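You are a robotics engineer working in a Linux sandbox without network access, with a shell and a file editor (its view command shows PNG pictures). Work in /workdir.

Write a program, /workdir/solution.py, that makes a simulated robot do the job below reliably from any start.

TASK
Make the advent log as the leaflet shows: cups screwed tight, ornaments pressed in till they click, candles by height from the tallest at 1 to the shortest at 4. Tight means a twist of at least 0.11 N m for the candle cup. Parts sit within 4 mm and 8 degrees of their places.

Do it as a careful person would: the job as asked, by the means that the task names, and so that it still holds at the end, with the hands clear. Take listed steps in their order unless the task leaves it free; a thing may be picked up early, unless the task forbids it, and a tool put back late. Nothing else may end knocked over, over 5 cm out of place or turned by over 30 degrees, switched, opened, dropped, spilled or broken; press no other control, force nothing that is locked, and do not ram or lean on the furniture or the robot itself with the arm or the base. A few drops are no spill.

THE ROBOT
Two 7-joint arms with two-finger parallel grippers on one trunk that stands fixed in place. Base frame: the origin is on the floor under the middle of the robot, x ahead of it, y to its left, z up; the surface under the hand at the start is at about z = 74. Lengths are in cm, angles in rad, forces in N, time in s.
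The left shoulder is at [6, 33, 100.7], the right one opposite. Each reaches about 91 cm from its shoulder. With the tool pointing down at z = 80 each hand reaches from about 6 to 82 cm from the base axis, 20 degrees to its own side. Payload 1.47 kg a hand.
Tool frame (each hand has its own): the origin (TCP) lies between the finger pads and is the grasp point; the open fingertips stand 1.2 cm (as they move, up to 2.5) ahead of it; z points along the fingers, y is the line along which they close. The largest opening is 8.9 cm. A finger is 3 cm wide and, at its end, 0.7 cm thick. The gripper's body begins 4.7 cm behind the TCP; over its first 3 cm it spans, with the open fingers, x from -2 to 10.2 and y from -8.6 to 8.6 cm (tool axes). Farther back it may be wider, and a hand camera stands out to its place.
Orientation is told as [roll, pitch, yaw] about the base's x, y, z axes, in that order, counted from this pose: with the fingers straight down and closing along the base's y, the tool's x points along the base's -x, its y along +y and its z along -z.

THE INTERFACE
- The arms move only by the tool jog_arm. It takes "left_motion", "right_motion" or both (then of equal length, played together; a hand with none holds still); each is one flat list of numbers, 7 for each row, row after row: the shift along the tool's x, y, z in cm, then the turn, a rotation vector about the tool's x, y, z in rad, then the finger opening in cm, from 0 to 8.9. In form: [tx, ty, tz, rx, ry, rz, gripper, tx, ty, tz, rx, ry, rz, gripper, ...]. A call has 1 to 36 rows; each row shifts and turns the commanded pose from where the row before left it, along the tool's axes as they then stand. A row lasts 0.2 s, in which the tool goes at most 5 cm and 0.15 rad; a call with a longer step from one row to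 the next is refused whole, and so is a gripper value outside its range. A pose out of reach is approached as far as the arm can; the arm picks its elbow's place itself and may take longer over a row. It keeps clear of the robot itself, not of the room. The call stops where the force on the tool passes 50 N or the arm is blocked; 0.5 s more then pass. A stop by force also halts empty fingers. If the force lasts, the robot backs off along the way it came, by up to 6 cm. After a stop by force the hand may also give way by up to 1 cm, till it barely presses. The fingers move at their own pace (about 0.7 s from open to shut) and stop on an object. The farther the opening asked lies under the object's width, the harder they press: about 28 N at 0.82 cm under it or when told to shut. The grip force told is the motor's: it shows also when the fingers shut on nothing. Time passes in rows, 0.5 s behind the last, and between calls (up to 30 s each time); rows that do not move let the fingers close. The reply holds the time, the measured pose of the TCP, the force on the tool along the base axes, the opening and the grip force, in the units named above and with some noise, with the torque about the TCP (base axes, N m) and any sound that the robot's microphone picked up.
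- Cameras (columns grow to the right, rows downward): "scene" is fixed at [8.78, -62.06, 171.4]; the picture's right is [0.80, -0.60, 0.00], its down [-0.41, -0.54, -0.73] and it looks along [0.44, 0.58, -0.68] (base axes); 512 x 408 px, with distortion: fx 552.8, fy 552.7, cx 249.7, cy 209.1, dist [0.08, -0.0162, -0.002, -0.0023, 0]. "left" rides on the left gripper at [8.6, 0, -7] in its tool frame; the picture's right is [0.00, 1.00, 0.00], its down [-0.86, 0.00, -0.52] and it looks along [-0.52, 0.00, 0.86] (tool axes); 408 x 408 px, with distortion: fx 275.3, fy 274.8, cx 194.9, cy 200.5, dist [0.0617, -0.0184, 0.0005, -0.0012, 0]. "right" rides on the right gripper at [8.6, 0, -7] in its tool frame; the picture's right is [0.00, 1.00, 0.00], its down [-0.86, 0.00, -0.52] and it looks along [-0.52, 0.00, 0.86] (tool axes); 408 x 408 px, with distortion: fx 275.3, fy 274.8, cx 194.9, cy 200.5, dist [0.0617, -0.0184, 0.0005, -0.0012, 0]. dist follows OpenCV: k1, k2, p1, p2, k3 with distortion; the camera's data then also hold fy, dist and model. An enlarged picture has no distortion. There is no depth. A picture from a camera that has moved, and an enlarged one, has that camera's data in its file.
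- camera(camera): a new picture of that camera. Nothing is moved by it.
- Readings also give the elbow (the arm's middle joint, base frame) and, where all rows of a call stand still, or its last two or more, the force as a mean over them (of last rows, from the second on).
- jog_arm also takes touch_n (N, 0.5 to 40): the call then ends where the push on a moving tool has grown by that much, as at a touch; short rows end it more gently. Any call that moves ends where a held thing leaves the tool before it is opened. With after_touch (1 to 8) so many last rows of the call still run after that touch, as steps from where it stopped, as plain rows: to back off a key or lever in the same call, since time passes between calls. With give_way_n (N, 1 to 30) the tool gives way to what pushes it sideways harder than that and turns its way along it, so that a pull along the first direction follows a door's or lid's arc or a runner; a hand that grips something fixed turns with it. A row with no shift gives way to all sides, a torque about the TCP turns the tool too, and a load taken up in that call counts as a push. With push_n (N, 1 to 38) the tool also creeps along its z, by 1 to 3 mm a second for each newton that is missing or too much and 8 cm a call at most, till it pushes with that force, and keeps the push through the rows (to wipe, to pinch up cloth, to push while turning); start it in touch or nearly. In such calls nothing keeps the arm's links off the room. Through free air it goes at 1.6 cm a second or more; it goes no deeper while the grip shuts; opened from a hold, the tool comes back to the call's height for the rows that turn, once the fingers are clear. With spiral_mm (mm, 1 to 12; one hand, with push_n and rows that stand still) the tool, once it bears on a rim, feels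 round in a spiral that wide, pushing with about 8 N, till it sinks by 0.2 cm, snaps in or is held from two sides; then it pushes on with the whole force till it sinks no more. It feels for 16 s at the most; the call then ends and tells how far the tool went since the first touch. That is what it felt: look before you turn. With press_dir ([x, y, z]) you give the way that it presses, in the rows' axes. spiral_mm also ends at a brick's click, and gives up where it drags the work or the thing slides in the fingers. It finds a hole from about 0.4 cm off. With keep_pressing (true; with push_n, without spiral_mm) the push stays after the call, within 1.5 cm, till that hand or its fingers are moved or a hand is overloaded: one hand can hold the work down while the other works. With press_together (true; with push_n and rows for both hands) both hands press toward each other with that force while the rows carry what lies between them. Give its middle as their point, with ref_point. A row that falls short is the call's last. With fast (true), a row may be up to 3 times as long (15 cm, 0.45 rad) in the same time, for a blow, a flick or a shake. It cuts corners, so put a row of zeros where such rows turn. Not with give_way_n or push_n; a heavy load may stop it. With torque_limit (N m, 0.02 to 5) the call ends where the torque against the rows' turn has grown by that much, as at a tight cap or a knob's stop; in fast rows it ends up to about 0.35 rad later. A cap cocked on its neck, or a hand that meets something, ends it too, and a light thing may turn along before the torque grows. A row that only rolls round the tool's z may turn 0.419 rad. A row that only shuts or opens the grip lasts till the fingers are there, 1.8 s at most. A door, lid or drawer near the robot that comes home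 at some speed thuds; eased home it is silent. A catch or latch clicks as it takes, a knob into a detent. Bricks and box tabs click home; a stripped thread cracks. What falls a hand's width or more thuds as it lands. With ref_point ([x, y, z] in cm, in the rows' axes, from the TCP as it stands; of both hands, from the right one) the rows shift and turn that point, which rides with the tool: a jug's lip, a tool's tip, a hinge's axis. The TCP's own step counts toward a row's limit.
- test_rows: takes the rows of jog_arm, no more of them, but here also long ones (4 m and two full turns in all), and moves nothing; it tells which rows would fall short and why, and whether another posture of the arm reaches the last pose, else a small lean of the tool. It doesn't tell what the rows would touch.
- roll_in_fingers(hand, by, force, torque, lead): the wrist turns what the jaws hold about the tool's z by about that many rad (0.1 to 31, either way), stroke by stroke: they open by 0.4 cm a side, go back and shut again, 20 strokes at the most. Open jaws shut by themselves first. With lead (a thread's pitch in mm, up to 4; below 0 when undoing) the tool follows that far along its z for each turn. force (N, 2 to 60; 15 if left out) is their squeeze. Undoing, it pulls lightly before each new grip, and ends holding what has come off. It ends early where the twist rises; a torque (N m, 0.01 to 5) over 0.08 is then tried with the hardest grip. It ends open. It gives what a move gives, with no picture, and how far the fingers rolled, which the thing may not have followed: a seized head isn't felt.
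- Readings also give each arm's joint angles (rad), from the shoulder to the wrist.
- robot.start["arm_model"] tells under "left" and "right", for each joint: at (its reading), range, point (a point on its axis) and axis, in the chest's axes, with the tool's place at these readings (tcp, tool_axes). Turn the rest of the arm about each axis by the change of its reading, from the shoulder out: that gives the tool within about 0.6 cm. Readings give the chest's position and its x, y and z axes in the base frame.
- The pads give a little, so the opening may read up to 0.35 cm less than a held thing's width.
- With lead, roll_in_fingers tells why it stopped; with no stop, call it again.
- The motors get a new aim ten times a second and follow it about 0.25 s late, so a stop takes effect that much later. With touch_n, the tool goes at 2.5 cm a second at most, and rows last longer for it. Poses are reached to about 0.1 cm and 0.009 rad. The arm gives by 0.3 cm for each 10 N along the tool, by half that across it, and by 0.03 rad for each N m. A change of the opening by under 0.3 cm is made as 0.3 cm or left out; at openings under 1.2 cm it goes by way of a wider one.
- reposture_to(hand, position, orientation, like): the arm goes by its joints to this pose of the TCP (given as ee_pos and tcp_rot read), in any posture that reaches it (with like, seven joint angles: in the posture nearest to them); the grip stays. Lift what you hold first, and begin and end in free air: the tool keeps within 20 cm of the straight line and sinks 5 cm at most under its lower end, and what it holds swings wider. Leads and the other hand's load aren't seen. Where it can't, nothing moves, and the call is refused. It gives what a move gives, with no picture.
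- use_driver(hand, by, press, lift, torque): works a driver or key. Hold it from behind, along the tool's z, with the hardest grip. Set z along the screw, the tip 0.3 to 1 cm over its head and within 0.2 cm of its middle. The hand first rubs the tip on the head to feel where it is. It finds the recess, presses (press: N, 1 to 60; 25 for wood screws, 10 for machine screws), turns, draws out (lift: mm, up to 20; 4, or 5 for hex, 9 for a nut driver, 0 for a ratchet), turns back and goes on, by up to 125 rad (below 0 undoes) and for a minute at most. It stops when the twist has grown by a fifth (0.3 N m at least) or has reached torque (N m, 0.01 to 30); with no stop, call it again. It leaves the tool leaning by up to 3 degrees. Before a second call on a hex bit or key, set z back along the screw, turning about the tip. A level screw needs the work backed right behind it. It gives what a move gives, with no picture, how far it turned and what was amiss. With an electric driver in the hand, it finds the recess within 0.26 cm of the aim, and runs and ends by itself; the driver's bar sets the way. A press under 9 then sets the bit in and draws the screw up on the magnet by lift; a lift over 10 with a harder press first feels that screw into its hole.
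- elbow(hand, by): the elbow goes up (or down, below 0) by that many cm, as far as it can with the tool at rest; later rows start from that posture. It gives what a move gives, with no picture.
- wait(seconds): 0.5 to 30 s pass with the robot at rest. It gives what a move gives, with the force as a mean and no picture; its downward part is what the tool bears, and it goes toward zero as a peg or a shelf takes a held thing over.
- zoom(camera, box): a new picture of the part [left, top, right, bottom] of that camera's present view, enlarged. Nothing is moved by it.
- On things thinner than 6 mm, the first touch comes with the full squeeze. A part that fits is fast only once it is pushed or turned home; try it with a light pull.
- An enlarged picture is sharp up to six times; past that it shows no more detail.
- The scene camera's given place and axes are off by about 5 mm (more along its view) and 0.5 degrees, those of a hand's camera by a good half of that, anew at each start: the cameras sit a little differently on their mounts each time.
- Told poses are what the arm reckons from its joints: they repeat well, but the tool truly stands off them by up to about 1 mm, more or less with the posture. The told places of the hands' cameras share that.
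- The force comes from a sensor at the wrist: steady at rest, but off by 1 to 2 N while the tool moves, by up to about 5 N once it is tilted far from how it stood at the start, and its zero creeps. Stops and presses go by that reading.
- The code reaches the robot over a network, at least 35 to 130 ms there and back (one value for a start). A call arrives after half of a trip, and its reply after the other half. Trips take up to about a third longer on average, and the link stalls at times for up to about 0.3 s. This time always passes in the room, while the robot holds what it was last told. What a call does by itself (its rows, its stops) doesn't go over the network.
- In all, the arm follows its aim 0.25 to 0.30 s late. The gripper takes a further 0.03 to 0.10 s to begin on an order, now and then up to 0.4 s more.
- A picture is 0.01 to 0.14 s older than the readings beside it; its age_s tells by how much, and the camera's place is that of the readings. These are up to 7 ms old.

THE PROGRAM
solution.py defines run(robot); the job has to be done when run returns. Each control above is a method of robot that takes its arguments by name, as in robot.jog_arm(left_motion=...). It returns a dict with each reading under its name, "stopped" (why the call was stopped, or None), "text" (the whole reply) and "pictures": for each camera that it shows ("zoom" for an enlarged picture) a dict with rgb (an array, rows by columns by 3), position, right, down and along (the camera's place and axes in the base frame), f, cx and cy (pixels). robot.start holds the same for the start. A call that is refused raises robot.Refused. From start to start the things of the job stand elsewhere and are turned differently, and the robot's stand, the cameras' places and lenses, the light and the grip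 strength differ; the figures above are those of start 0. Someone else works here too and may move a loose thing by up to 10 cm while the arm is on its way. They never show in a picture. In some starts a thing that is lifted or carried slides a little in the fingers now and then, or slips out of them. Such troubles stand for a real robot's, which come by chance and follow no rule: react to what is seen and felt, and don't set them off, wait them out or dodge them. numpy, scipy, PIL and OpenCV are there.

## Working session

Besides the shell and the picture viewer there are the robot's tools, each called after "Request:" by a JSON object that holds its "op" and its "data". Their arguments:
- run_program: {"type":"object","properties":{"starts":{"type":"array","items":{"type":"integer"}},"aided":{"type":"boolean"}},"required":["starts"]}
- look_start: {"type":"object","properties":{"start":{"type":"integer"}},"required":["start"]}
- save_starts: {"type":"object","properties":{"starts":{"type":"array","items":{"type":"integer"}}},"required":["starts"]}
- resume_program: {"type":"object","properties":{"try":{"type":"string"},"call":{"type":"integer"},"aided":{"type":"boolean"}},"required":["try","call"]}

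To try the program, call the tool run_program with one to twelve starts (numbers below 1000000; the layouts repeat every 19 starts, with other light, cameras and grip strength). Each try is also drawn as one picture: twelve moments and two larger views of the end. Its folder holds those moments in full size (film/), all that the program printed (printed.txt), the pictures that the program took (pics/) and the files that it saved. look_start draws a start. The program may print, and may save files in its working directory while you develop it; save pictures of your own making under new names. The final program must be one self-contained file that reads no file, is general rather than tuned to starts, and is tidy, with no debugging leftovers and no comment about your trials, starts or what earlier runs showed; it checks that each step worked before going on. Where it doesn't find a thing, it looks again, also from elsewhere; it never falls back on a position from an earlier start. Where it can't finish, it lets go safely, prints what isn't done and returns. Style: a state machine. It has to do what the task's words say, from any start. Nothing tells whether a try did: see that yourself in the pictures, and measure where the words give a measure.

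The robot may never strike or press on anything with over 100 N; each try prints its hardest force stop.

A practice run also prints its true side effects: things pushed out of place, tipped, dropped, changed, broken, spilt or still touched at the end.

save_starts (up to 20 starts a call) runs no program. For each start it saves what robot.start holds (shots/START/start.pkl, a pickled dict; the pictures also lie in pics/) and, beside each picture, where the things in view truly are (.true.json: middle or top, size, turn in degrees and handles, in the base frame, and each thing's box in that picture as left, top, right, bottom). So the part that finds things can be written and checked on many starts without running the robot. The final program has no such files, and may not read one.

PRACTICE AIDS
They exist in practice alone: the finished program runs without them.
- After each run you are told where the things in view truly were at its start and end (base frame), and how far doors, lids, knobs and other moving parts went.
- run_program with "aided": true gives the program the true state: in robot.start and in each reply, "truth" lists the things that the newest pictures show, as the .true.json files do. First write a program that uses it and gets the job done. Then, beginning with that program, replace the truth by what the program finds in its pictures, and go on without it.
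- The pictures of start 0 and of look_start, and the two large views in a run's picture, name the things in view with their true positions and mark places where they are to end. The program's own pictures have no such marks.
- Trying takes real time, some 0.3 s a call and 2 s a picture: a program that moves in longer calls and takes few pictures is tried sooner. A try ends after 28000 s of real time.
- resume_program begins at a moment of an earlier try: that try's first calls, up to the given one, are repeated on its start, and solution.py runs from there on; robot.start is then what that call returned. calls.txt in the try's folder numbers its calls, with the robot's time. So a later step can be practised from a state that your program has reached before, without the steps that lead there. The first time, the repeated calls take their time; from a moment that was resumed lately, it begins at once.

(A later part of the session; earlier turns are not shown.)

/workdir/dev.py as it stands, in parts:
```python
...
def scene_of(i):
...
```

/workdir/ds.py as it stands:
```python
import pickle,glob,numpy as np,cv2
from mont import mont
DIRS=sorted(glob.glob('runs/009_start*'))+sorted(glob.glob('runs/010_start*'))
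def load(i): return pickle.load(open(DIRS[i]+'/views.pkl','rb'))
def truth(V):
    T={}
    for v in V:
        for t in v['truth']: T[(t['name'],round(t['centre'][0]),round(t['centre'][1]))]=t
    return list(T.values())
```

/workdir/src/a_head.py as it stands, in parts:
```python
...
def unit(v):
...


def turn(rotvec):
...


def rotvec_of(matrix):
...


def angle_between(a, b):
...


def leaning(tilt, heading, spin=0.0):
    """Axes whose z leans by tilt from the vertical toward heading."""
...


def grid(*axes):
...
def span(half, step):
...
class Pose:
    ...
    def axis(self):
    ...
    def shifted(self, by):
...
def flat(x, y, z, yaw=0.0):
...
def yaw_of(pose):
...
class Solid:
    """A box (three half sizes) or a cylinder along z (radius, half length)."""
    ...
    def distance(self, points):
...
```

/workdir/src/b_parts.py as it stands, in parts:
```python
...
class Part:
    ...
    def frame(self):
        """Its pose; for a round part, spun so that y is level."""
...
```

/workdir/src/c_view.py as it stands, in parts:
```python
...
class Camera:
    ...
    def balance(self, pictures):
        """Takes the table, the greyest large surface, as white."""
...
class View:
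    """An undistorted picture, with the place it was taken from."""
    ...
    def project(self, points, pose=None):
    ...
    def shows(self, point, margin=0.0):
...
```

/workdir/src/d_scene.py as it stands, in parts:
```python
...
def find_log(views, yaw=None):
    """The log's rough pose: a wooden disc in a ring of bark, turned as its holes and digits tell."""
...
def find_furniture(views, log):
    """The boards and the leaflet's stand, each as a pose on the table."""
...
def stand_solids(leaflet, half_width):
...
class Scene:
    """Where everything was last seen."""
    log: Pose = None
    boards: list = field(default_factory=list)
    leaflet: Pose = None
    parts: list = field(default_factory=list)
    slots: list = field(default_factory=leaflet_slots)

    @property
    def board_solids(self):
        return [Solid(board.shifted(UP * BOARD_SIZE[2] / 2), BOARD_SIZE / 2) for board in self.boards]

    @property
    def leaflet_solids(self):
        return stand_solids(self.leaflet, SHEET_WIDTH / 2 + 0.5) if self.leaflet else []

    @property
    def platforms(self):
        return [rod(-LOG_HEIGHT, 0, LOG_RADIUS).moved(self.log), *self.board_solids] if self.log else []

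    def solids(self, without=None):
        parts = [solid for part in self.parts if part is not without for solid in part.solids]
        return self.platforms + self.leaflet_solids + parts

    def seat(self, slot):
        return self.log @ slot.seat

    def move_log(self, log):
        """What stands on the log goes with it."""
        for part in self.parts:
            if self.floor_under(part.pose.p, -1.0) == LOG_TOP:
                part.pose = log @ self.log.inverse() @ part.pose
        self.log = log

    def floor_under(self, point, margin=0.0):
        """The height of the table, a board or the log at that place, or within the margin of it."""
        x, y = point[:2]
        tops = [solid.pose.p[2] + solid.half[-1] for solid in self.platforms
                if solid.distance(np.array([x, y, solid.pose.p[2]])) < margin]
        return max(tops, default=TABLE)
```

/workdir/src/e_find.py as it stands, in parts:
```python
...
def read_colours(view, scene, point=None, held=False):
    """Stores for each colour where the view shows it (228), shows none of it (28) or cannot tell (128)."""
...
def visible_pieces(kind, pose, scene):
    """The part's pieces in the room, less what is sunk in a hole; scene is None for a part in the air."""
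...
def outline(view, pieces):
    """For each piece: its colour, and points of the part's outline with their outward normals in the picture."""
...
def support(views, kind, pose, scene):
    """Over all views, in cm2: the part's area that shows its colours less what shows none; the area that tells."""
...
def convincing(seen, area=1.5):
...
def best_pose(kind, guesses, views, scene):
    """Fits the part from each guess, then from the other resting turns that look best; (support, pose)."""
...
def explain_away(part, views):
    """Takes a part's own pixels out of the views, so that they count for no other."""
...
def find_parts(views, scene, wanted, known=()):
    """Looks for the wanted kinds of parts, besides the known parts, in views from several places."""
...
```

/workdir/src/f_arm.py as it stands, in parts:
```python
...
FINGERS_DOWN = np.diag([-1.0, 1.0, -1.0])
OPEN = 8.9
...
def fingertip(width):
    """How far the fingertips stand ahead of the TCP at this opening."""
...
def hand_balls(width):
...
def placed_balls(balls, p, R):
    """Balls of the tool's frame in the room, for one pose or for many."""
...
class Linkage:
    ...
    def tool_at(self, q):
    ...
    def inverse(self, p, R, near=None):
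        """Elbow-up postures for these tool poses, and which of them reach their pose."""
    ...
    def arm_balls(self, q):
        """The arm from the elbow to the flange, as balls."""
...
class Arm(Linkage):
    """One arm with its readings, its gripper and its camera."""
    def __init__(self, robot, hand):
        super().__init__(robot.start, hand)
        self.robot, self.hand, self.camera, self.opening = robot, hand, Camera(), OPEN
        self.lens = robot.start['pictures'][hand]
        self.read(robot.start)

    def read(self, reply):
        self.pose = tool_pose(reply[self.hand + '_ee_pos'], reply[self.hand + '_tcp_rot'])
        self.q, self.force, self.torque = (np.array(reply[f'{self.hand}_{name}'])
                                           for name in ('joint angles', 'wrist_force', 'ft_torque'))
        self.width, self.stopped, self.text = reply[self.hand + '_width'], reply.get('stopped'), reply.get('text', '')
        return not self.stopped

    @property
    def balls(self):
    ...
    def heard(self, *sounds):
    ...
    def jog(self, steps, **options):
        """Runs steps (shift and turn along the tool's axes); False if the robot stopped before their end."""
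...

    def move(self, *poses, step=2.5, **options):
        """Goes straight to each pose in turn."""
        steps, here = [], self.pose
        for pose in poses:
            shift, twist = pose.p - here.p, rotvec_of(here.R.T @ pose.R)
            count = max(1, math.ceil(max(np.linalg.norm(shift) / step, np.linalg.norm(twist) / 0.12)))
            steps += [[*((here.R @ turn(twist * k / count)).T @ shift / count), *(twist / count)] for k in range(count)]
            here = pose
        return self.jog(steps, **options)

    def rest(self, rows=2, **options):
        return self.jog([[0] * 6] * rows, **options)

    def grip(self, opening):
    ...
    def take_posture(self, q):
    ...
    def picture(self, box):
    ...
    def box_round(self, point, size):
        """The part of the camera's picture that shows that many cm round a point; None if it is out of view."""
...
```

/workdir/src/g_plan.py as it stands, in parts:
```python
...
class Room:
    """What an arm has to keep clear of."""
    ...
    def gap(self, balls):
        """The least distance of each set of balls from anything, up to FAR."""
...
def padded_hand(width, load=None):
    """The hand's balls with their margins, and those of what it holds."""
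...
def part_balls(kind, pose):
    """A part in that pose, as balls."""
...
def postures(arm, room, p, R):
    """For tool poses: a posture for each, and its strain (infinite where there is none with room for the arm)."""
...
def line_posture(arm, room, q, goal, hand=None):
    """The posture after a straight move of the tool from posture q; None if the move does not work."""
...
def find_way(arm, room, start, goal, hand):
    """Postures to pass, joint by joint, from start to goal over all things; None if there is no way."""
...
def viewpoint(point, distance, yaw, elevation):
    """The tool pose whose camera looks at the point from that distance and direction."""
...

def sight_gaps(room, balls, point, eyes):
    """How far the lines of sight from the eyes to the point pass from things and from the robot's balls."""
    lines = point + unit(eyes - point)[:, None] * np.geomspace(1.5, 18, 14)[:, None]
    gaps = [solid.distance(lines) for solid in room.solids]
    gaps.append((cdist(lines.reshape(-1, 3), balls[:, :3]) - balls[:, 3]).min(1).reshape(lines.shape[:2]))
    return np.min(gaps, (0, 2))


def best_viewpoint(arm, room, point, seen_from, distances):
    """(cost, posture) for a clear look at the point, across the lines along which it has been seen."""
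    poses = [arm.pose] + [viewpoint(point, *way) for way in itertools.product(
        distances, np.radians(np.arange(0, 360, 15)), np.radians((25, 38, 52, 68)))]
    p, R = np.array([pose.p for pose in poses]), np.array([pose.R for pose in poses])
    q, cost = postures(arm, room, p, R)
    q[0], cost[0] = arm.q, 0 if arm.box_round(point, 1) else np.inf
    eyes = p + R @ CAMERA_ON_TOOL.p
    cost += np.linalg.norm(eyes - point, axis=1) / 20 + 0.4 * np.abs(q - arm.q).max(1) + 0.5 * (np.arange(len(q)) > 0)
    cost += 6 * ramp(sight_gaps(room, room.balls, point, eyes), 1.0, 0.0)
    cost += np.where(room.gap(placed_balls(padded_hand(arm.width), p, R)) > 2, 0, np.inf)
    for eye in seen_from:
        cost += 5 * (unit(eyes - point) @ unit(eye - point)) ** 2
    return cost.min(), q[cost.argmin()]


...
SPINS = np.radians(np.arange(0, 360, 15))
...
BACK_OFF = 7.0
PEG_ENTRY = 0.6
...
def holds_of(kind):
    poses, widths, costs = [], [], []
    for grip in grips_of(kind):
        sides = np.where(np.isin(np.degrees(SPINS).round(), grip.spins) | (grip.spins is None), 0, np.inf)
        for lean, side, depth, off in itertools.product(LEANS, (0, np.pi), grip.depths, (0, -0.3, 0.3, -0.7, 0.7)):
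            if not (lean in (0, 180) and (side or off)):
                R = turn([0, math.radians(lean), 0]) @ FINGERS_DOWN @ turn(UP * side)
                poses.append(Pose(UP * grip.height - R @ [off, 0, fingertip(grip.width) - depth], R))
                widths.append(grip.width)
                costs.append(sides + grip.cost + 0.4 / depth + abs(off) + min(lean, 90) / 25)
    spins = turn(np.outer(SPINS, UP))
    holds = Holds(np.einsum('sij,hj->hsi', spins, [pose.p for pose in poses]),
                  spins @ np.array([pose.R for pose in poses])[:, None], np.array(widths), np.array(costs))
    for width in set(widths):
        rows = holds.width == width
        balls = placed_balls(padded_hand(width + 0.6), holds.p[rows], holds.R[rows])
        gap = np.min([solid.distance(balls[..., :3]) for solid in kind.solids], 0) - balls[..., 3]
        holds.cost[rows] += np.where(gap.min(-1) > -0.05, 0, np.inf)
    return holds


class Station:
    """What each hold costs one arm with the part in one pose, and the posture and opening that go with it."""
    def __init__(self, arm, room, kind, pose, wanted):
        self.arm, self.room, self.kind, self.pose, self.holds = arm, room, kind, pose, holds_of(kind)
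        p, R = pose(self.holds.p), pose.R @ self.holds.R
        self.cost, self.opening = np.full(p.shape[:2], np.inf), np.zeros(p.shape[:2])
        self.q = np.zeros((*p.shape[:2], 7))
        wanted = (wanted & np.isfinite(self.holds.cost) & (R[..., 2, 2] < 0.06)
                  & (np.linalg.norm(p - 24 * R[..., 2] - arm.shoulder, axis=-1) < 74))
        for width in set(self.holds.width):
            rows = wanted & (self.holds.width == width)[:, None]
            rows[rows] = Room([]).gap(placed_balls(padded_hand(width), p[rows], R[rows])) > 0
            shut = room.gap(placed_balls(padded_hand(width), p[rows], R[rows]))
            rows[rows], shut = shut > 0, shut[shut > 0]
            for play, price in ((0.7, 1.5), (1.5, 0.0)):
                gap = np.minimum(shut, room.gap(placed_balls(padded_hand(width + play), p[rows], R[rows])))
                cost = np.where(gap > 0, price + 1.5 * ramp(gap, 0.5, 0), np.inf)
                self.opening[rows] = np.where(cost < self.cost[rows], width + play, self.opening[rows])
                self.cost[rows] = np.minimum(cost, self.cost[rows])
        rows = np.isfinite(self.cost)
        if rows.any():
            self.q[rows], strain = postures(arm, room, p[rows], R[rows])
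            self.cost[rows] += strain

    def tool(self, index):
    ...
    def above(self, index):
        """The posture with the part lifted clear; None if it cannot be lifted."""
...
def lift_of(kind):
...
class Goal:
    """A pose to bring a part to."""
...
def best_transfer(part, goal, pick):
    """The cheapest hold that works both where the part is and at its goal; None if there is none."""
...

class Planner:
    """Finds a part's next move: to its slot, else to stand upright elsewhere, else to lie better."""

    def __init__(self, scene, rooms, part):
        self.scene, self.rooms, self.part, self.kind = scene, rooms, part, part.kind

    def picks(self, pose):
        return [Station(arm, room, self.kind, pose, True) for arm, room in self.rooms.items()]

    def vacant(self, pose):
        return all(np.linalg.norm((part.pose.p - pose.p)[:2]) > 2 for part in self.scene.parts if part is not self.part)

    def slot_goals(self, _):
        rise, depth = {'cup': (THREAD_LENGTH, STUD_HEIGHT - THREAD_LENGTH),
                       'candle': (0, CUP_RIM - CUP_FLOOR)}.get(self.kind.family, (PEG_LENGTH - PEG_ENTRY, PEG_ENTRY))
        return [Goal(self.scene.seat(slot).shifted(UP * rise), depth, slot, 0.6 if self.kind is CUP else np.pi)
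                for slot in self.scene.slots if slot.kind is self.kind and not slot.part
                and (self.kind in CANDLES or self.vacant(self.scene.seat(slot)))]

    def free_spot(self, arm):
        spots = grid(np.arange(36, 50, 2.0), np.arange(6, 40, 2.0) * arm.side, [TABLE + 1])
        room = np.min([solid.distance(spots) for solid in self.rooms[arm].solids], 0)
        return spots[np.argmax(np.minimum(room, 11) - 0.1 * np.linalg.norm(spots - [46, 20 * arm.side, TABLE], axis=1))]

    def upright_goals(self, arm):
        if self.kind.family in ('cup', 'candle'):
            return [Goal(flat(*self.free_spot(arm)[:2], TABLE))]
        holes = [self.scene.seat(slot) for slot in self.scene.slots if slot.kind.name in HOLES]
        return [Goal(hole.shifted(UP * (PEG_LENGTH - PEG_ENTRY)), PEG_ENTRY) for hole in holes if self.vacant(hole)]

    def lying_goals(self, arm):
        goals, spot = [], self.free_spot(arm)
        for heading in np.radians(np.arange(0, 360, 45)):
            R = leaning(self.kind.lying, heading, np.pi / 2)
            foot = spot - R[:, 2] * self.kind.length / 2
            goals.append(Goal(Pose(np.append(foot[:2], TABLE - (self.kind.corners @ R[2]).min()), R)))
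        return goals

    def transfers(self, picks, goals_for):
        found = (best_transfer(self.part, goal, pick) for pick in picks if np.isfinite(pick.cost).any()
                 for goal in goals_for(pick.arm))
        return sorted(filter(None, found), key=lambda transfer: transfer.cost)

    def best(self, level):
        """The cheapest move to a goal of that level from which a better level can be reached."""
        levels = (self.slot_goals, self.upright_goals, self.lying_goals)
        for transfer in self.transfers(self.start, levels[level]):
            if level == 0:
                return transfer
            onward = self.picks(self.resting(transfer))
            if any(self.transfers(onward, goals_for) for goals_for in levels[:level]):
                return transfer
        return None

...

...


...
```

```bash
cd /workdir; python3 - <<'E'
p='/workdir/src/g_plan.py'; s=open(p).read()
s=s.replace("abs(off) + min(lean, 90) / 25)","abs(off) + min(lean, 90) / 45)")
s=s.replace("            self.cost[rows] += strain\n","            self.cost[rows] += strain + 2.5 * (1 + R[rows][:, 2, 2])\n")
s=s[:s.index('class Planner:')]+'''class Planner:
    """Finds a part's next move: to its slot, else to stand upright elsewhere, to lie better or to lie in the open."""

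    def __init__(self, scene, rooms, part):
        self.scene, self.rooms, self.part, self.kind = scene, rooms, part, part.kind
        self.levels = (self.slot_goals, self.upright_goals, self.lying_goals, self.open_goals)

    def picks(self, pose):
        return [Station(arm, room, self.kind, pose, True) for arm, room in self.rooms.items()]

    @functools.cached_property
    def start(self):
        return self.picks(self.part.frame)

    def vacant(self, pose):
        return all(np.linalg.norm((part.pose.p - pose.p)[:2]) > 2 for part in self.scene.parts if part is not self.part)

    def slot_goals(self, _):
        rise, depth = {'cup': (THREAD_LENGTH, STUD_HEIGHT - THREAD_LENGTH),
                       'candle': (0, CUP_RIM - CUP_FLOOR)}.get(self.kind.family, (PEG_LENGTH - PEG_ENTRY, PEG_ENTRY))
        return [Goal(self.scene.seat(slot).shifted(UP * rise), depth, slot, 0.6 if self.kind is CUP else np.pi)
                for slot in self.scene.slots if slot.kind is self.kind and not slot.part
                and (self.kind in CANDLES or self.vacant(self.scene.seat(slot)))]

    def in_the_open(self, arm, R):
        """The goal of resting on the table, turned as given, where there is most room."""
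        spots = grid(np.arange(36, 50, 2.0), np.arange(6, 40, 2.0) * arm.side, [TABLE + 1])
        room = np.min([solid.distance(spots) for solid in self.rooms[arm].solids], 0)
        merit = np.minimum(room, 11) - 0.1 * np.linalg.norm(spots - [46, 20 * arm.side, TABLE], axis=1)
        x, y, _ = spots[merit.argmax()] - R[:, 2] * self.kind.length / 2
        return Goal(Pose(np.array([x, y, TABLE - (self.kind.corners @ R[2]).min()]), R))

    def upright_goals(self, arm):
        if self.kind.family in ('cup', 'candle'):
            return [self.in_the_open(arm, np.eye(3))]
        holes = [self.scene.seat(slot) for slot in self.scene.slots if slot.kind.name in HOLES]
        return [Goal(hole.shifted(UP * (PEG_LENGTH - PEG_ENTRY)), PEG_ENTRY) for hole in holes if self.vacant(hole)]

    def lying_goals(self, arm):
        return [self.in_the_open(arm, leaning(self.kind.lying, heading, np.pi / 2)) for heading in SPINS[::3]]

    def open_goals(self, arm):
        goals = [self.in_the_open(arm, turn(UP * heading) @ self.part.frame.R) for heading in SPINS[::6]]
        return [goal for goal in goals if np.linalg.norm(goal.pose.p - self.part.pose.p) > 6]

    def transfers(self, picks, goals_for):
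        found = (best_transfer(self.part, goal, pick) for pick in picks if np.isfinite(pick.cost).any()
                 for goal in goals_for(pick.arm))
        return sorted(filter(None, found), key=lambda transfer: transfer.cost)

    def best(self, level):
        """The cheapest move to a goal of that level from which the part can go on to a better one."""
        for transfer in self.transfers(self.start, self.levels[level]):
            if level in (0, 3):
                return transfer
            onward = self.picks(left_at(transfer).frame)
            if any(self.transfers(onward, goals_for) for goals_for in self.levels[:level]):
                return transfer
        return None


def left_at(transfer):
    """The part as it will rest at its goal."""
    pose = transfer.place.tool(transfer.put) @ transfer.place.holds.pose(transfer.take).inverse()
    if transfer.goal.depth == PEG_ENTRY:
        pose = pose.shifted(UP * (PEG_ENTRY - PEG_LENGTH + 0.1))
    return Part(transfer.part.kind, pose)


def from_above(arm, room, point, opening, leans):
    """Ways to work on a point from above: for each lean, the tool's axes, postures and strains over a turn."""
    heading = math.atan2(*(point - arm.shoulder)[1::-1])
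    for lean in np.radians(leans):
        R = turn(np.outer(heading - span(2.8, 0.1), UP)) @ turn([0, -lean, 0]) @ turn(UP * np.pi) @ FINGERS_DOWN
        p = point - R[:, :, 2] * fingertip(opening)
        q, strain = postures(arm, room, p, R)
        strain += np.where(room.gap(placed_balls(padded_hand(opening), p, R)) > 0, 10 * lean, np.inf)
        yield [Pose(*pose) for pose in zip(p, R)], q, strain


def longest_run(usable):
    runs = [list(run) for good, run in itertools.groupby(range(len(usable)), usable.__getitem__) if good]
    return max(runs, key=len, default=[])
'''
open(p,'w').write(s)

p='/workdir/src/f_arm.py'; s=open(p).read()
s=s.replace('''        self.lens = robot.start['pictures'][hand]
''','''        self.lens, self.clicks = robot.start['pictures'][hand], 0
''')
s=s.replace('''        return not self.stopped

''','''        self.clicks += self.heard('snap', 'click')
        return not self.stopped

''')
s=s.replace('''    def rest(self, rows=2''','''    def settle(self, pose):
        """Goes to the pose, and once more for what is left."""
        return self.move(pose) and (np.linalg.norm(self.pose.p - pose.p) < 0.03 or self.move(pose))

    def rest(self, rows=2''')
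s=s.replace('''    def move(self, *poses, step=2.5, **options):
        """Goes straight to each pose in turn."""
        steps, here = [], self.pose
        for pose in poses:
            shift, twist = pose.p - here.p, rotvec_of(here.R.T @ pose.R)
            count = max(1, math.ceil(max(np.linalg.norm(shift) / step, np.linalg.norm(twist) / 0.12)))
            steps += [[*((here.R @ turn(twist * k / count)).T @ shift / count), *(twist / count)] for k in range(count)]
            here = pose
        return self.jog(steps, **options)
''','''    def move(self, pose, step=2.0, **options):
        """Goes straight to the pose."""
        shift, twist = self.pose.inverse()(pose.p), rotvec_of(self.pose.R.T @ pose.R)
        count = max(1, math.ceil(max(np.linalg.norm(shift) / step, np.linalg.norm(twist) / 0.12)))
        return self.jog([[*(shift @ turn(twist * k / count) / count), *(twist / count)] for k in range(count)],
                        **options)

    def shift(self, by, **options):
        return self.move(self.pose.shifted(by), **options)
''')
open(p,'w').write(s)
E
cat > src/h_bench.py <<'E'


# ---------------------------------------------------------------- the two arms at the table

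class Trouble(Exception):
    """A step did not go as planned."""


def require(condition, otherwise):
    if not condition:
        raise Trouble(otherwise)


# Whatever stands on the table keeps within these.
UNSEEN = [Solid(flat(70, 0, TABLE), (26, 56, 13.5)), *stand_solids(flat(74, 0, TABLE), 45)]
SURVEY_AIMS = ((63, 25), (50, 22), (66, 10))
SURVEY_LOOKS = ((42, 30, 62), (40, 115, 70), (36, 190, 72))
LOG_LOOKS = ((30, 55, 50), (30, 125, 62))


class Bench:
    """The arms and what they know of the table: looking and moving about."""

    def __init__(self, robot):
        self.arms, self.scene, self.surveys = [Arm(robot, hand) for hand in HANDS], Scene(), 0
        self.parking = {arm: self.posture_for(arm, (58, 0, LOG_TOP), (52, 45, 35)) for arm in self.arms}

    def other(self, arm):
        return self.arms[arm is self.arms[0]]

    def room(self, arm, without=None, wary=False):
        unseen = UNSEEN if wary or not self.scene.leaflet else []
        return Room(self.scene.solids(without) + unseen, self.other(arm).balls)

    def rooms(self, without=None):
        """The room that each arm has while the other is parked."""
        return {arm: Room(self.scene.solids(without), self.other(arm).balls_at(self.parking[self.other(arm)]))
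                for arm in self.arms}

    @staticmethod
    def posture_for(arm, point, look):
        """The posture for a look (distance, yaw, elevation) at a point, or as near to the point as the arm gets."""
        pose = viewpoint(np.array(point, float), look[0], -arm.side * math.radians(look[1]), math.radians(look[2]))
        p = pose.p + np.outer(np.arange(20), unit((arm.shoulder - pose.p) * [1, 1, 0]))
        q, reached = arm.inverse(p, np.tile(pose.R, (len(p), 1, 1)))
        return q[np.argmax(reached & (q[:, 3] > 0.7))]

    def travel(self, arm, q, load=None, wary=False):
        if np.abs(q - arm.q).max() < 0.01:
            return
        room, hand = self.room(arm, wary=wary), padded_hand(arm.width, load)
        way = find_way(arm, room, arm.q, q, hand)
        if way is None:
            legs = [find_way(arm, room, *leg, hand) for leg in ((arm.q, self.parking[arm]), (self.parking[arm], q))]
            require(all(legs), f'no free way for the {arm.hand} arm')
            way = legs[0] + legs[1]
        for stop in way:
            require(arm.take_posture(stop), f'the {arm.hand} arm was stopped on its way')

    def park(self, arm):
        self.travel(arm, self.parking[arm])

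    def free(self, arm):
        """Gets the other arm out of this one's way."""
        self.park(self.other(arm))

    def view(self, arm, box):
        return View(arm.picture(box), arm.camera, np.vstack([arm.balls for arm in self.arms]))

    def close_up(self, arm, point, size):
        box = arm.box_round(point, size)
        require(box, f'the {arm.hand} camera does not point at the work')
        return self.view(arm, box)

    def face(self, point, arms, seen_from=(), without=None, distances=(20, 27, 36)):
        """Brings one of these arms to where its camera sees the point well, and gives that arm."""
        options = [(*best_viewpoint(arm, self.room(arm), self.room(arm, without), point, seen_from, distances), arm)
                   for arm in arms]
        cost, q, arm = min(options, key=lambda option: option[0])
        require(np.isfinite(cost), 'no place to look from')
        self.travel(arm, q)
        return arm

    def read(self, view, part, held=False):
        """Makes a view ready for measuring one part."""
        read_colours(view, self.scene, part.middle, held)
        for other in self.scene.parts:
            if other is not part and view.shows(other.middle, other.kind.length):
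                explain_away(other, [view])
        return view

    def look_round(self):
        """Whole pictures and enlarged quarters of the table, from three places on each side."""
        wholes, quarters = [], []
        x, y = SURVEY_AIMS[self.surveys % len(SURVEY_AIMS)]
        self.surveys += 1
        for arm in self.arms:
            self.free(arm)
            arm.grip(OPEN)
            half = arm.lens['rgb'].shape[0] // 2
            for look in SURVEY_LOOKS:
                self.travel(arm, self.posture_for(arm, (x, y * arm.side, TABLE), look), wary=True)
                wholes.append(self.view(arm, (0, 0, 2 * half, 2 * half)))
                quarters += [self.view(arm, (*corner, *(corner + half))) for corner in grid((0, half), (0, half))]
            if arm.camera.white is None:
                arm.camera.balance([view.rgb for view in wholes if view.camera is arm.camera])
        return wholes, quarters

    def locate_log(self, views):
        """Finds the log and looks at it closely; the first time, its marks also tell how the cameras sit."""
        known = self.scene.log
        log = find_log(views, known and yaw_of(known))
        require(log, 'the log is not to be seen')
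        close = []
        for arm in self.arms[::-1]:
            self.free(arm)
            for look in LOG_LOOKS:
                self.travel(arm, self.posture_for(arm, log.p + UP * 5 * bool(known), look), wary=True)
                close.append(self.close_up(arm, log.p, 2.4 * LOG_RADIUS))
        log, sightings = fit_log(views + close, log, [] if known else [arm.camera for arm in self.arms])
        require(sightings >= (6 if known else 20), 'the marks on the log are not clear')
        self.scene.move_log(log)
        return close

    def follow_log(self, views):
        """Measures the log anew before working on it."""
        log, sightings = fit_log(views, self.scene.log)
        require(sightings >= 2, 'the log is not where it was')
        self.scene.move_log(log)

    def confirm(self, part, views):
        """The pose in which the views show the part, near the one it should have; None if they do not show it."""
        for view in views:
            self.read(view, part)
        upright = part.tilt < 0.1
        pose = fit_part(part.kind, part.pose, views + part.views, self.scene, UPRIGHT if upright else FREE)
        return pose if convincing(support(views, part.kind, pose, self.scene)) else None

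    def examine(self, part):
        """Looks closely at a part from two sides."""
        views = []
        for _ in range(2):
            arm = self.face(part.middle, self.arms, [view.pose.p for view in views], part)
            views.append(self.read(self.close_up(arm, part.middle, part.kind.length + 6), part))
        seen, pose = best_pose(part.kind, [part.pose], views, self.scene)
        require(convincing(seen, 4.0), f'the {part.kind.name} is not where it was')
        part.pose, part.views = pose, views
E
cat > src/i_job.py <<'E'


# ---------------------------------------------------------------- the job

TIGHT = 0.13
HARDEST_PUSH = 42.0
MOST_TROUBLES = 14


class Job:
    """The state machine. Each state is a method that does one step, checks it and gives the next state."""

    def __init__(self, robot):
        self.refused = robot.Refused
        self.bench = Bench(robot)
        self.scene = self.bench.scene
        self.troubles = 0
        self.arm = None         # the arm at work
        self.slot = None        # the slot being fastened
        self.transfer = None    # the move under way
        self.tool = None        # where the tool goes next
        self.taken_at = None    # where the tool took the part that it holds
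        self.held = None        # that part's pose in the tool's frame

    def run(self):
        state = self.survey
        while state:
            try:
                state = state()
            except (Trouble, self.refused) as trouble:
                print(f'{state.__name__}: {trouble}')
                self.troubles += 1
                state = self.recover if self.troubles < MOST_TROUBLES else self.give_up

    # ---- finding out what to do

    def survey(self):
        bench, scene = self.bench, self.scene
        wholes, quarters = bench.look_round()
        close = bench.locate_log(quarters)
        scene.boards, scene.leaflet = find_furniture(wholes, scene.log)
        require(scene.leaflet, 'the leaflet is not to be seen')
        placed = [slot for slot in scene.slots if slot.part]
        scene.parts = [slot.part for slot in placed]
        for slot in placed:
            if not bench.confirm(slot.part, close):
                scene.parts.remove(slot.part)
                slot.part, slot.fast = None, False
        missing = [slot.kind for slot in scene.slots if not slot.part]
        scene.parts += find_parts(quarters + close, scene, missing, scene.parts)
        for part in scene.parts:
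            scene.take_in(part)
        return self.choose

    def choose(self):
        scene = self.scene
        slots = [slot for slot in scene.slots if not slot.fast]
        if not slots:
            return self.inspect
        slots = [slot for slot in slots if slot.kind.family == slots[0].kind.family]
        for self.slot in slots:
            if self.slot.part:
                return self.screw if self.slot.kind is CUP else self.press
        parts = [part for part in scene.loose_parts if any(part.kind is slot.kind for slot in slots)]
        require(parts, f'no {slots[0].kind.name} is to be seen')
        for part in parts:
            if part.tilt > 0.1 and not part.views:
                self.bench.examine(part)
        parts.sort(key=lambda part: (part.tilt < 0.1, part.kind.length))
        planners = [Planner(scene, self.bench.rooms(part), part) for part in parts]
        self.transfer = next((found for level in range(4) for planner in planners if (found := planner.best(level))), None)
        require(self.transfer, f'no way to take the {parts[0].kind.name}')
        return self.approach

    # ---- moving a part

    def approach(self):
        part, pick, take = self.transfer.part, self.transfer.pick, self.transfer.take
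        arm = self.arm = pick.arm
        self.bench.free(arm)
        arm.grip(pick.opening[take])
        self.bench.travel(arm, pick.before(take))
        pose = self.bench.confirm(part, [self.bench.close_up(arm, part.middle, part.kind.length + 5)])
        require(pose, f'the {part.kind.name} is not where it was')
        shift = (pose(UP * part.kind.body) - part.middle) * [1, 1, 0]
        self.tool, part.pose = pick.tool(take).shifted(shift), pose
        return self.grasp if np.linalg.norm(shift) < 0.5 else self.choose

    def grasp(self):
        arm, part, holds = self.arm, self.transfer.part, self.transfer.pick.holds
        arm.settle(self.tool.shifted(-0.7 * BACK_OFF * self.tool.axis))
        if not arm.move(self.tool, step=0.5, touch_n=6):
            require(np.linalg.norm(arm.pose.p - self.tool.p) < 0.35, 'the fingers met something on their way in')
            arm.shift(-0.3 * arm.pose.axis)
        arm.grip(0)
        self.taken_at = arm.pose
        require(abs(arm.width - holds.width[self.transfer.take[0]]) < 0.45, f'the {part.kind.name} was not caught well')
        self.held = arm.pose.inverse() @ part.frame
        self.scene.parts.remove(part)
        require(arm.shift(UP * lift_of(part.kind), step=0.5, touch_n=12), f'the {part.kind.name} did not come free')
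        return self.carry

    def carry(self):
        transfer = self.transfer
        self.bench.travel(self.arm, transfer.place.above(transfer.put), part_balls(transfer.part.kind, self.held))
        require(self.arm.holding, f'the {transfer.part.kind.name} has slipped out')
        self.tool = transfer.place.tool(transfer.put)
        return self.align if transfer.goal.pose.axis[2] > 0.99 else self.lower

    def align(self):
        """Measures how the part sits in the fingers, and aims it at its goal."""
        arm, bench, goal, kind = self.arm, self.bench, self.transfer.goal, self.transfer.part.kind
        part = Part(kind, arm.pose @ self.held)
        watcher = bench.face(part.pose.p, [bench.other(arm)], [arm.eye.p], distances=(30, 38))
        views = [bench.read(bench.close_up(eye, part.pose(UP * kind.length / 2), kind.length + 4), part, held=True)
                 for eye in (arm, watcher)]
        target = goal.pose
        if goal.depth:
            before = self.scene.log
            bench.follow_log([bench.close_up(eye, target.p, 3 * LOG_RADIUS) for eye in (arm, watcher)])
            target = self.scene.log @ before.inverse() @ target
        pose = fit_part(kind, part.pose, views, None)
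        require(convincing(support(views, kind, pose, None), 3.0), f'the {kind.name} has shifted in the fingers')
        self.held = arm.pose.inverse() @ pose
        twist = np.cross(pose.axis, UP)
        if kind is STAR and goal.slot:
            twist += UP * ((yaw_of(target) - yaw_of(pose) + np.pi / 2) % np.pi - np.pi / 2)
        self.tool = arm.pose.turned(twist, pose.p).shifted(target.p - pose.p)
        bench.park(watcher)
        return self.lower

    def lower(self):
        arm, goal, kind = self.arm, self.transfer.goal, self.transfer.part.kind
        arm.settle(self.tool.shifted(UP * (goal.depth + 0.5)))
        beyond = 0.0 if goal.depth == PEG_ENTRY else 0.35
        arm.move(self.tool.shifted(-beyond * UP), step=0.15, touch_n=4)
        if goal.depth and arm.pose.p[2] - self.tool.p[2] > 0.25:
            arm.rest(3, push_n=8, spiral_mm=4, press_dir=(-UP @ arm.pose.R).tolist())
        require(arm.holding, f'the {kind.name} has slipped out')
        require(arm.pose.p[2] - self.tool.p[2] < (0.25 if goal.depth else 1.0), f'the {kind.name} did not go down')
        return self.release

    def release(self):
        arm, transfer, part = self.arm, self.transfer, self.transfer.part
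        part.pose, part.views = self.scene.resting(part.kind, arm.pose @ self.held, transfer.goal.depth), []
        self.scene.parts.append(part)
        self.let_go(transfer.place.opening[transfer.put])
        if part.tilt < 0.1:
            pose = self.bench.confirm(part, [self.bench.close_up(arm, part.middle, part.kind.length + 5)])
            require(pose, f'the {part.kind.name} did not stay where it was put')
            part.pose = pose
            self.scene.take_in(part)
        return self.choose

    def let_go(self, opening):
        self.arm.grip(opening)
        self.taken_at = self.held = None
        self.arm.shift(-BACK_OFF * self.arm.pose.axis, step=1.0)

    # ---- fastening

    def come_from_above(self, arm, q, pose, opening):
        self.arm = arm
        self.bench.free(arm)
        arm.grip(opening)
        q = line_posture(arm, self.bench.room(arm), q, pose.shifted(-4.0 * pose.axis))
        require(q is not None, f'no way to get above the {self.slot.name}')
        self.bench.travel(arm, q)

    def screw(self):
        """Turns the cup down its stud in long strokes, and tightens it with a short one."""
        cup, opening = self.slot.part, 4.0
        point = self.scene.seat(self.slot).p + UP * (CUP_RIM - 1.3)
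        options = [(strain[run].mean() - len(run) / 10, arm, poses[run[0]], q[run[0]], 0.1 * (len(run) - 1))
                   for arm, room in self.bench.rooms(cup).items()
                   for poses, q, strain in from_above(arm, room, point, opening, (0, 5, 10, 15))
                   if len(run := longest_run(np.isfinite(strain))) > 8]
        require(options, f'no room to turn {self.slot.name}')
        _, arm, first, q, stroke = min(options, key=lambda option: option[0])
        self.come_from_above(arm, q, first, opening)
        pose = self.bench.confirm(cup, [self.bench.close_up(arm, cup.middle, 8)])
        require(pose and np.linalg.norm((pose.p - point)[:2]) < 0.4, f'{self.slot.name} is not on its stud')
        first = first.shifted((pose.p - point) * [1, 1, 0])
        require(arm.move(first, step=0.5, touch_n=6), 'the fingers met something on their way in')
        arm.settle(first)
        turned, seated = 0.0, False
        while not self.slot.fast:
            require(turned < 1.6 * 2 * np.pi * THREAD_LENGTH / THREAD_LEAD, f'{self.slot.name} does not get tight')
            arm.rest(2)
            slack = arm.torque[2]
            arm.grip(0)
            require(abs(arm.width - 2.9) < 0.3, f'{self.slot.name} was not caught well')
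            if not seated:
                seated = not arm.twist(stroke, lead=THREAD_LEAD, torque_limit=0.06)
            gone = (yaw_of(first) - yaw_of(arm.pose) + 0.3) % (2 * np.pi) - 0.3
            if seated and gone < stroke - 0.6:
                arm.twist(0.8, step=0.04, torque_limit=TIGHT + 0.03 - abs(arm.torque[2] - slack))
                arm.rest(3)
                self.slot.fast = abs(arm.torque[2] - slack) > TIGHT
                gone = (yaw_of(first) - yaw_of(arm.pose) + 0.3) % (2 * np.pi) - 0.3
            turned += max(gone, 0.5)
            arm.grip(opening)
            if not self.slot.fast:
                arm.twist(-gone)
                arm.settle(first)
        cup.pose = self.scene.seat(self.slot)
        self.let_go(opening)
        return self.choose

    def press(self):
        """Pushes on the ornament with shut fingers till it clicks, holding them plumb against the arm's give."""
        part = self.slot.part
        top = self.scene.seat(self.slot).p + UP * part.kind.length
        options = [(strain[k] + 0.3 * abs(q[k, 6] - arm.q[6]) + (arm is not self.arm), arm, poses[k], q[k])
                   for arm, room in self.bench.rooms(part).items()
                   for poses, q, strain in from_above(arm, room, top, 0, (0, 4, 8, 13))
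                   for k in np.flatnonzero(np.isfinite(strain))]
        require(options, f'no room to press the {self.slot.name}')
        _, arm, pose, q = min(options, key=lambda option: option[0])
        self.come_from_above(arm, q, pose, 0)
        arm.settle(pose.shifted(UP * 1.0))
        arm.rest(2)
        slack, clicks, pushed, sideways = arm.force, arm.clicks, np.zeros(3), np.zeros(3)
        arm.move(pose.shifted(-0.3 * UP), step=0.15, touch_n=3)
        for _ in range(30):
            if arm.clicks > clicks or (arm.force - slack)[2] > HARDEST_PUSH or arm.pose.p[2] < pose.p[2] - 0.8:
                break
            off = (pose.p - arm.pose.p) * [1, 1, 0]
            sideways += 0.5 * off
            step = sideways + off - 0.25 * UP
            arm.shift(step)
            pushed += step
        self.slot.fast = arm.clicks > clicks
        arm.shift(-pushed, step=0.5)
        arm.shift(UP * 4.0)
        require(self.slot.fast, f'the {self.slot.name} did not click')
        part.pose = part.pose.shifted(UP * (top[2] - part.kind.length - part.pose.p[2]))
        return self.choose

    # ---- the end, and what to do when a step fails

    def inspect(self):
        bench, views = self.bench, []
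        middle = self.scene.log.p + UP * 5
        for arm in bench.arms:
            bench.park(arm)
        for arm in bench.arms:
            views.append(bench.close_up(arm, middle, 2.6 * LOG_RADIUS))
        for slot in self.scene.slots:
            pose = bench.confirm(slot.part, views)
            require(pose and self.scene.fits(slot, pose), f'the {slot.name} is not in its place')
        return self.finish

    def recover(self):
        """Puts back what is held and draws the hand away, for a new look at everything."""
        arm = self.arm
        if arm and self.held and arm.holding:
            pick, take = self.transfer.pick, self.transfer.take
            arm.shift(UP * lift_of(pick.kind))
            self.bench.travel(arm, pick.above(take), part_balls(pick.kind, self.held))
            arm.move(self.taken_at, step=0.2, touch_n=4)
        if arm:
            self.let_go(max(arm.opening, arm.width + 0.8))
        self.arm = None
        return self.survey

    def give_up(self):
        try:
            self.recover()
            for arm in self.bench.arms:
                self.bench.park(arm)
        except (Trouble, self.refused) as trouble:
            print(f'give_up: {trouble}')
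        return self.finish

    def finish(self):
        left = [slot.name for slot in self.scene.slots if not slot.fast]
        print('Not done: ' + ', '.join(left) if left else 'The advent log is made.')
        return None


def run(robot):
    Job(robot).run()
E
python3 - <<'E'
p='/workdir/src/f_arm.py'; s=open(p).read()
s=s.replace('''    @property
    def balls(self):
        return np.vstack([placed_balls(hand_balls(self.width), self.pose.p, self.pose.R), self.arm_balls(self.q[None])[0]])
''','''    def balls_at(self, q):
        tool = self.tool_at(q)
        return np.vstack([placed_balls(hand_balls(self.width), tool.p, tool.R), self.arm_balls(q[None])[0]])

    @property
    def balls(self):
        return self.balls_at(self.q)

    @property
    def holding(self):
        return self.opening == 0 and self.width > 0.2
''')
s=s.replace('''    def settle(self, pose):''','''    def twist(self, angle, step=0.4, lead=0.0, **options):
        """Turns clockwise about the vertical through the fingertips, sinking by the lead in each turn."""
        down = -UP @ self.pose.R
        plumb = down[2] > math.cos(0.02)
        count = max(1, math.ceil(abs(angle) / (step if plumb else min(step, 0.14))))
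        down = UP if plumb else down
        row = [*(down * lead * angle / (2 * np.pi) / count), *(down * angle / count)]
        return self.jog([row] * count, **options, **({} if plumb else {'ref_point': [0, 0, fingertip(self.width)]}))

    def settle(self, pose):''')
open(p,'w').write(s)
p='/workdir/src/g_plan.py'; s=open(p).read()
s=s.replace("def best_viewpoint(arm, room, point, seen_from, distances):","def best_viewpoint(arm, room, screens, point, seen_from, distances):")
s=s.replace("sight_gaps(room, room.balls, point, eyes)","sight_gaps(screens, point, eyes)")
s=s.replace("def sight_gaps(room, balls, point, eyes):","def sight_gaps(room, point, eyes):")
s=s.replace("pass from things and from the robot's balls.","pass from everything in the room.")
s=s.replace("gaps.append((cdist(lines.reshape(-1, 3), balls[:, :3]) - balls[:, 3]).min(1).reshape(lines.shape[:2]))","gaps.append((cdist(lines.reshape(-1, 3), room.balls[:, :3]) - room.balls[:, 3]).min(1).reshape(lines.shape[:2]))")
open(p,'w').write(s)
p='/workdir/src/d_scene.py'; s=open(p).read()
s=s.replace('''    def move_log(self, log):''','''    @property
    def loose_parts(self):
        return [part for part in self.parts if all(slot.part is not part for slot in self.slots)]

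    def fits(self, slot, pose):
        """Whether a part in that pose sits in the slot."""
        seat = self.seat(slot)
        askew = slot.kind is STAR and abs(math.sin(yaw_of(pose) - yaw_of(seat))) > math.sin(math.radians(5))
        return np.linalg.norm((pose.p - seat.p) * [1, 1, 0.5]) < 0.4 and angle_between(pose.axis, UP) < 0.12 and not askew

    def take_in(self, part):
        """Notes a part that sits in its slot."""
        for slot in self.slots:
            if slot.kind is part.kind and not slot.part and self.fits(slot, part.pose):
                slot.part, slot.fast = part, part.kind in CANDLES

    def resting(self, kind, pose, depth):
        """Where a part comes to rest that is let go in that pose, sunk in by that depth."""
        if pose.axis[2] < 0.97:
            return pose
        rise = {'cup': THREAD_LENGTH, 'candle': CUP_FLOOR}.get(kind.family, 0.1 - PEG_LENGTH) if depth else 0.0
        return flat(*pose.p[:2], self.floor_under(pose.p) + rise, yaw_of(pose))

    def move_log(self, log):''')
open(p,'w').write(s)
E
cat > dbg.py <<'E'


# ======================= DEV ONLY =======================
import time as _time, pickle as _pk, traceback as _tb
np.set_printoptions(precision=2, suppress=True, linewidth=200)
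_LOG = open('dbg.txt', 'w')
def D(*a):
    print(*a, file=_LOG); _LOG.flush()
_S = {'t': 0, 'truth': {}, 'n': 0, 'calls': 0, 'job': None}
_TN = {'cup': 'candle cup', 'cone': 'frosted cone', 'toadstool': 'wooden toadstool', 'star': 'star pick'}
def _err(kind, pose):
    T = [t for t in _S.get('last') or [] if t['name'] == _TN.get(kind.name, kind.name)]
    c = pose(UP * kind.length / 2)
    if not T: return 'c %s tilt %.1f' % (c, np.degrees(angle_between(pose.axis, UP)))
    t = min(T, key=lambda t: np.linalg.norm(c - t['centre']))
    return 'c %s err %s tilt %.1f true %s' % (c, c - t['centre'], np.degrees(angle_between(pose.axis, UP)), t.get('tilt'))
def _draw(tag, views, kind, poses):
    ims = []
    for v in views:
        im = np.ascontiguousarray(v.rgb[..., ::-1])
        for pose, col in zip(poses, ((255, 128, 0), (0, 255, 0))):
            if pose is None: continue
            for _, P, _ in outline(v, visible_pieces(kind, pose, None)):
                for u in v.project(P): cv2.circle(im, (int(np.clip(u[0], -99, 999) * 16), int(np.clip(u[1], -99, 999) * 16)), 20, col, -1, cv2.LINE_AA, 4)
        ims.append(cv2.resize(im, (360, 360), interpolation=cv2.INTER_AREA))
    _S['n'] += 1
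    cv2.imwrite('d%03d_%s_%s.jpg' % (_S['n'], tag, kind.name.replace(' ', '')), np.hstack(ims))
    return _S['n']
class _Spy:
    def __init__(s, robot): s.r = robot; s.start = robot.start; s.Refused = robot.Refused
    def __getattr__(s, name):
        def call(**k):
            r = getattr(s.r, name)(**k); _S['calls'] += 1
            if r.get('truth'): _S['last'] = r['truth']
            if name != 'zoom':
                _S['t'] = r['time']; h = k.get('hand') or ('left' if 'left_motion' in k else 'right')
                o = {a: b for a, b in k.items() if a not in ('left_motion', 'right_motion', 'hand', 'like', 'position', 'orientation', 'press_dir', 'ref_point')}
                ex = [l for l in r['text'].split('\n') if l.startswith('heard') or 'went since' in l]
                D('      #%d %.0f %s %s' % (_S['calls'], r['time'], name[:3], h[0]), o or '', r[h + '_ee_pos'], np.degrees(r[h + '_tcp_rot']).round(), 'F', r[h + '_wrist_force'], 'Tz', r[h + '_ft_torque'][2], 'w', r[h + '_width'], r['stopped'] or '', ex or '')
            return r
        return call
def _wrap_state(name):
    f = getattr(Job, name)
    @functools.wraps(f)
    def g(self):
        D('%s t=%.0f cpu=%.0f' % (name.upper(), _S['t'], _time.process_time()))
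        try: nxt = f(self)
        except Exception as e:
            D('  !!', name, repr(e))
            if not isinstance(e, (Trouble, self.refused)): D(_tb.format_exc())
            raise
        sc = self.scene
        if name == 'survey':
            D('  log', sc.log.p, np.degrees(yaw_of(sc.log)).round(1), 'boards', len(sc.boards), 'leaflet', sc.leaflet.p, 'parts', len(sc.parts), [(a.camera.mount.p, rotvec_of(a.camera.mount.R) * 57) for a in self.bench.arms])
            for p in sc.parts: D('   ', p.kind.name, p.middle, round(np.degrees(p.tilt)))
        if name in ('survey', 'choose'):
            _pk.dump(((sc.log.p, sc.log.R), [(b.p, b.R) for b in sc.boards], (sc.leaflet.p, sc.leaflet.R), [(p.kind.name, p.pose.p, p.pose.R) for p in sc.parts]), open('scene_%04d.pkl' % _S['t'], 'wb'))
        if name == 'choose' and nxt.__name__ == 'approach':
            b = self.transfer; H = b.pick.holds; gl = b.goal; p = b.part
            D('  PLAN', p.kind.name, p.middle.round(), round(np.degrees(p.tilt)), b.pick.arm.hand, '->', 'SLOT' if gl.slot else 'hole' if gl.depth else 'up' if gl.pose.axis[2] > .9 else 'lie', gl.pose.p.round(1), 'lean', round(np.degrees(H.lean[b.take[0]])), 'w', H.width[b.take[0]], 'hold', H.p[b.take[0], 0], 'cost %.1f = %.1f %.1f %.1f' % (b.cost, H.cost[b.take], b.pick.cost[b.take], b.place.cost[b.put]))
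        if STOP(self, name, nxt): return None
        return nxt
    setattr(Job, name, g)
for _n in ('survey', 'choose', 'approach', 'grasp', 'carry', 'align', 'lower', 'release', 'screw', 'press', 'nudge', 'inspect', 'recover', 'give_up', 'finish'):
    if hasattr(Job, _n): _wrap_state(_n)
_confirm, _examine, _fit_part, _fit_log = Bench.confirm, Bench.examine, fit_part, fit_log
def _c(self, part, views):
    pose = _confirm(self, part, views)
    n = _draw('confirm', views, part.kind, [part.pose, pose])
    D('  confirm d%d' % n, part.kind.name, *(('moved', pose.p - part.pose.p, _err(part.kind, pose), support(views, part.kind, pose, self.scene)) if pose else ('NONE', support(views, part.kind, part.pose, self.scene))))
    return pose
def _e(self, part):
    old = part.pose
    _examine(self, part)
    D('  examine d%d' % _draw('examine', part.views, part.kind, [old, part.pose]), part.kind.name, _err(part.kind, part.pose), support(part.views, part.kind, part.pose, self.scene))
def fit_part(kind, pose, views, scene, *a, **k):
    new = _fit_part(kind, pose, views, scene, *a, **k)
    if scene is None:
        D('  inhand d%d' % _draw('inhand', views, kind, [pose, new]), kind.name, 'foot moved', new.p - pose.p, 'axis', np.degrees(new.axis[:2]), 'yaw %.1f' % np.degrees(yaw_of(new) - yaw_of(pose)), _err(kind, new), support(views, kind, new, None))
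    return new
def fit_log(views, log, *a):
    new, n = _fit_log(views, log, *a)
    D('  log n', n, 'moved', new.p - log.p, '%.2f' % np.degrees(yaw_of(new) - yaw_of(log)))
    return new, n
Bench.confirm, Bench.examine = _c, _e
def STOP(job, name, nxt): return job.troubles >= 4
def run(robot):
    Job(_Spy(robot)).run()
    print('t %.0f cpu %.0f' % (_S['t'], _time.process_time()))
E
cat > build.sh <<'E'
#!/bin/sh
cd /workdir; cat src/*.py > solution.py
[ "$1" = dev ] && cat dbg.py $2 >> solution.py
python3 -m py_compile solution.py && wc -l solution.py
E
chmod +x build.sh; ./build.sh dev
cat > t16.py <<'E'
from dev import *
# first moves offline
class R(FakeRobot):
    Refused=KeyError
for i in range(19):
    b=Bench(R(i)); out=[]
    def tp(arm,q): arm.q=q; arm.pose=arm.tool_at(q); out.append(arm.hand[0]); return True
    Arm.take_posture=tp
    try:
      for s in range(3):
        x,y=SURVEY_AIMS[s]
        for arm in b.arms:
            b.free(arm)
            for look in SURVEY_LOOKS: b.travel(arm,b.posture_for(arm,(x,y*arm.side,TABLE),look),wary=True); out.append('.')
        for arm in b.arms[::-1]:
            b.free(arm)
            for look in LOG_LOOKS: b.travel(arm,b.posture_for(arm,scene_of(i).log.p,look),wary=True); out.append('.')
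    except Trouble as e: print(e)
    print(i,''.join(out))
for a in b.arms:
    print(b.parking[a],a.tool_at(b.parking[a]).p)
    for look in SURVEY_LOOKS: q=b.posture_for(a,(63,25*a.side,TABLE),look); print(q,a.tool_at(q).p)
    for look in LOG_LOOKS: q=b.posture_for(a,(63,0,78.5),look); print(q,a.tool_at(q).p)
E
python3 t16.py
```

```text
1990 solution.py
no free way for the right arm
0 rl.l.l.lr.r.r.r.
no free way for the right arm
1 
no free way for the right arm
2 rl.l.l.lr.r.r.r.
no free way for the right arm
3 
4 rl.l.l.lr.r.r.r.r.rl.l.l.l.l.lr.r.r.r.r.rl.l.l.l.l.lr.r.r.rr.r.rl.l.
5 rl.l.l.lr.r.r.r.r.rrl.l.l.l.l.lr.r.r.r.r.rrl.l.l.l.l.lr.r.r.rr.r.rrl.l.
no free way for the right arm
6 
no free way for the right arm
7 rl.l.l.lr.r.r.
8 rl.l.l.lr.r.r.r.r.rl.l.l.l.l.lr.r.r.r.r.rl.l.l.l.l.lr.r.r.rr.r.rl.l.
no free way for the right arm
9 rl.l.l.lr.r.r.r.r.
no free way for the right arm
10 rl.l.l.lr.r.r.r.
no free way for the right arm
11 rl.l.l.lr.r.r.r.
12 rl.l.l.lr.r.r.r.r.rl.l.l.l.l.lr.r.r.r.r.rl.l.l.l.l.lr.r.r.rr.r.rl.l.
no free way for the left arm
13 rl.l.l.lr.r.r.r.r.rl.
no free way for the right arm
14 rl.l.l.lr.r.r.r.
15 rl.l.l.lr.r.r.r.r.rl.l.l.l.l.lr.r.r.r.r.rl.l.l.l.l.lr.r.r.rr.r.rl.l.
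no free way for the left arm
16 rrl.l.l.lr.r.r.r.r.rl.
no free way for the left arm
17 rl.l.l.lr.r.r.r.r.rl.l.l.l.l.lr.r.r.r.r.rl.l.
no free way for the right arm
18 
[ 0.192 -0.893  0.     2.617  0.258  1.082  2.465] [ 35.441  22.559 105.385]
[ 0.06   0.013  0.     1.816 -0.026  1.363  2.684] [ 53.018  30.763 103.609]
[ 0.104  0.367  0.     1.407 -0.192  1.308  1.282] [ 65.793  30.99  103.045]
[ 0.14   0.317  0.     1.623  0.01   0.97  -0.04 ] [67.289 24.244 99.454]
[0.427 0.25  0.    1.787 0.094 0.975 2.561] [57.427  7.96  95.873]
[ 0.457  0.753  0.     0.936 -0.056  1.443  1.423] [66.38   4.827 97.513]
[ 0.191 -0.894  0.     2.617  0.258  1.083  2.465] [ 35.441 -22.559 105.385]
[ 0.06   0.012  0.     1.817 -0.026  1.363  2.684] [ 53.018 -30.763 103.609]
[ 0.103  0.367  0.     1.407 -0.192  1.308  1.282] [ 65.793 -30.99  103.045]
[ 0.139  0.317  0.     1.624  0.01   0.97  -0.04 ] [ 67.289 -24.244  99.454]
[0.426 0.249 0.    1.788 0.094 0.975 2.561] [57.427 -7.96  95.873]
[ 0.456  0.752  0.     0.938 -0.056  1.443  1.423] [66.38  -4.827 97.513]
```

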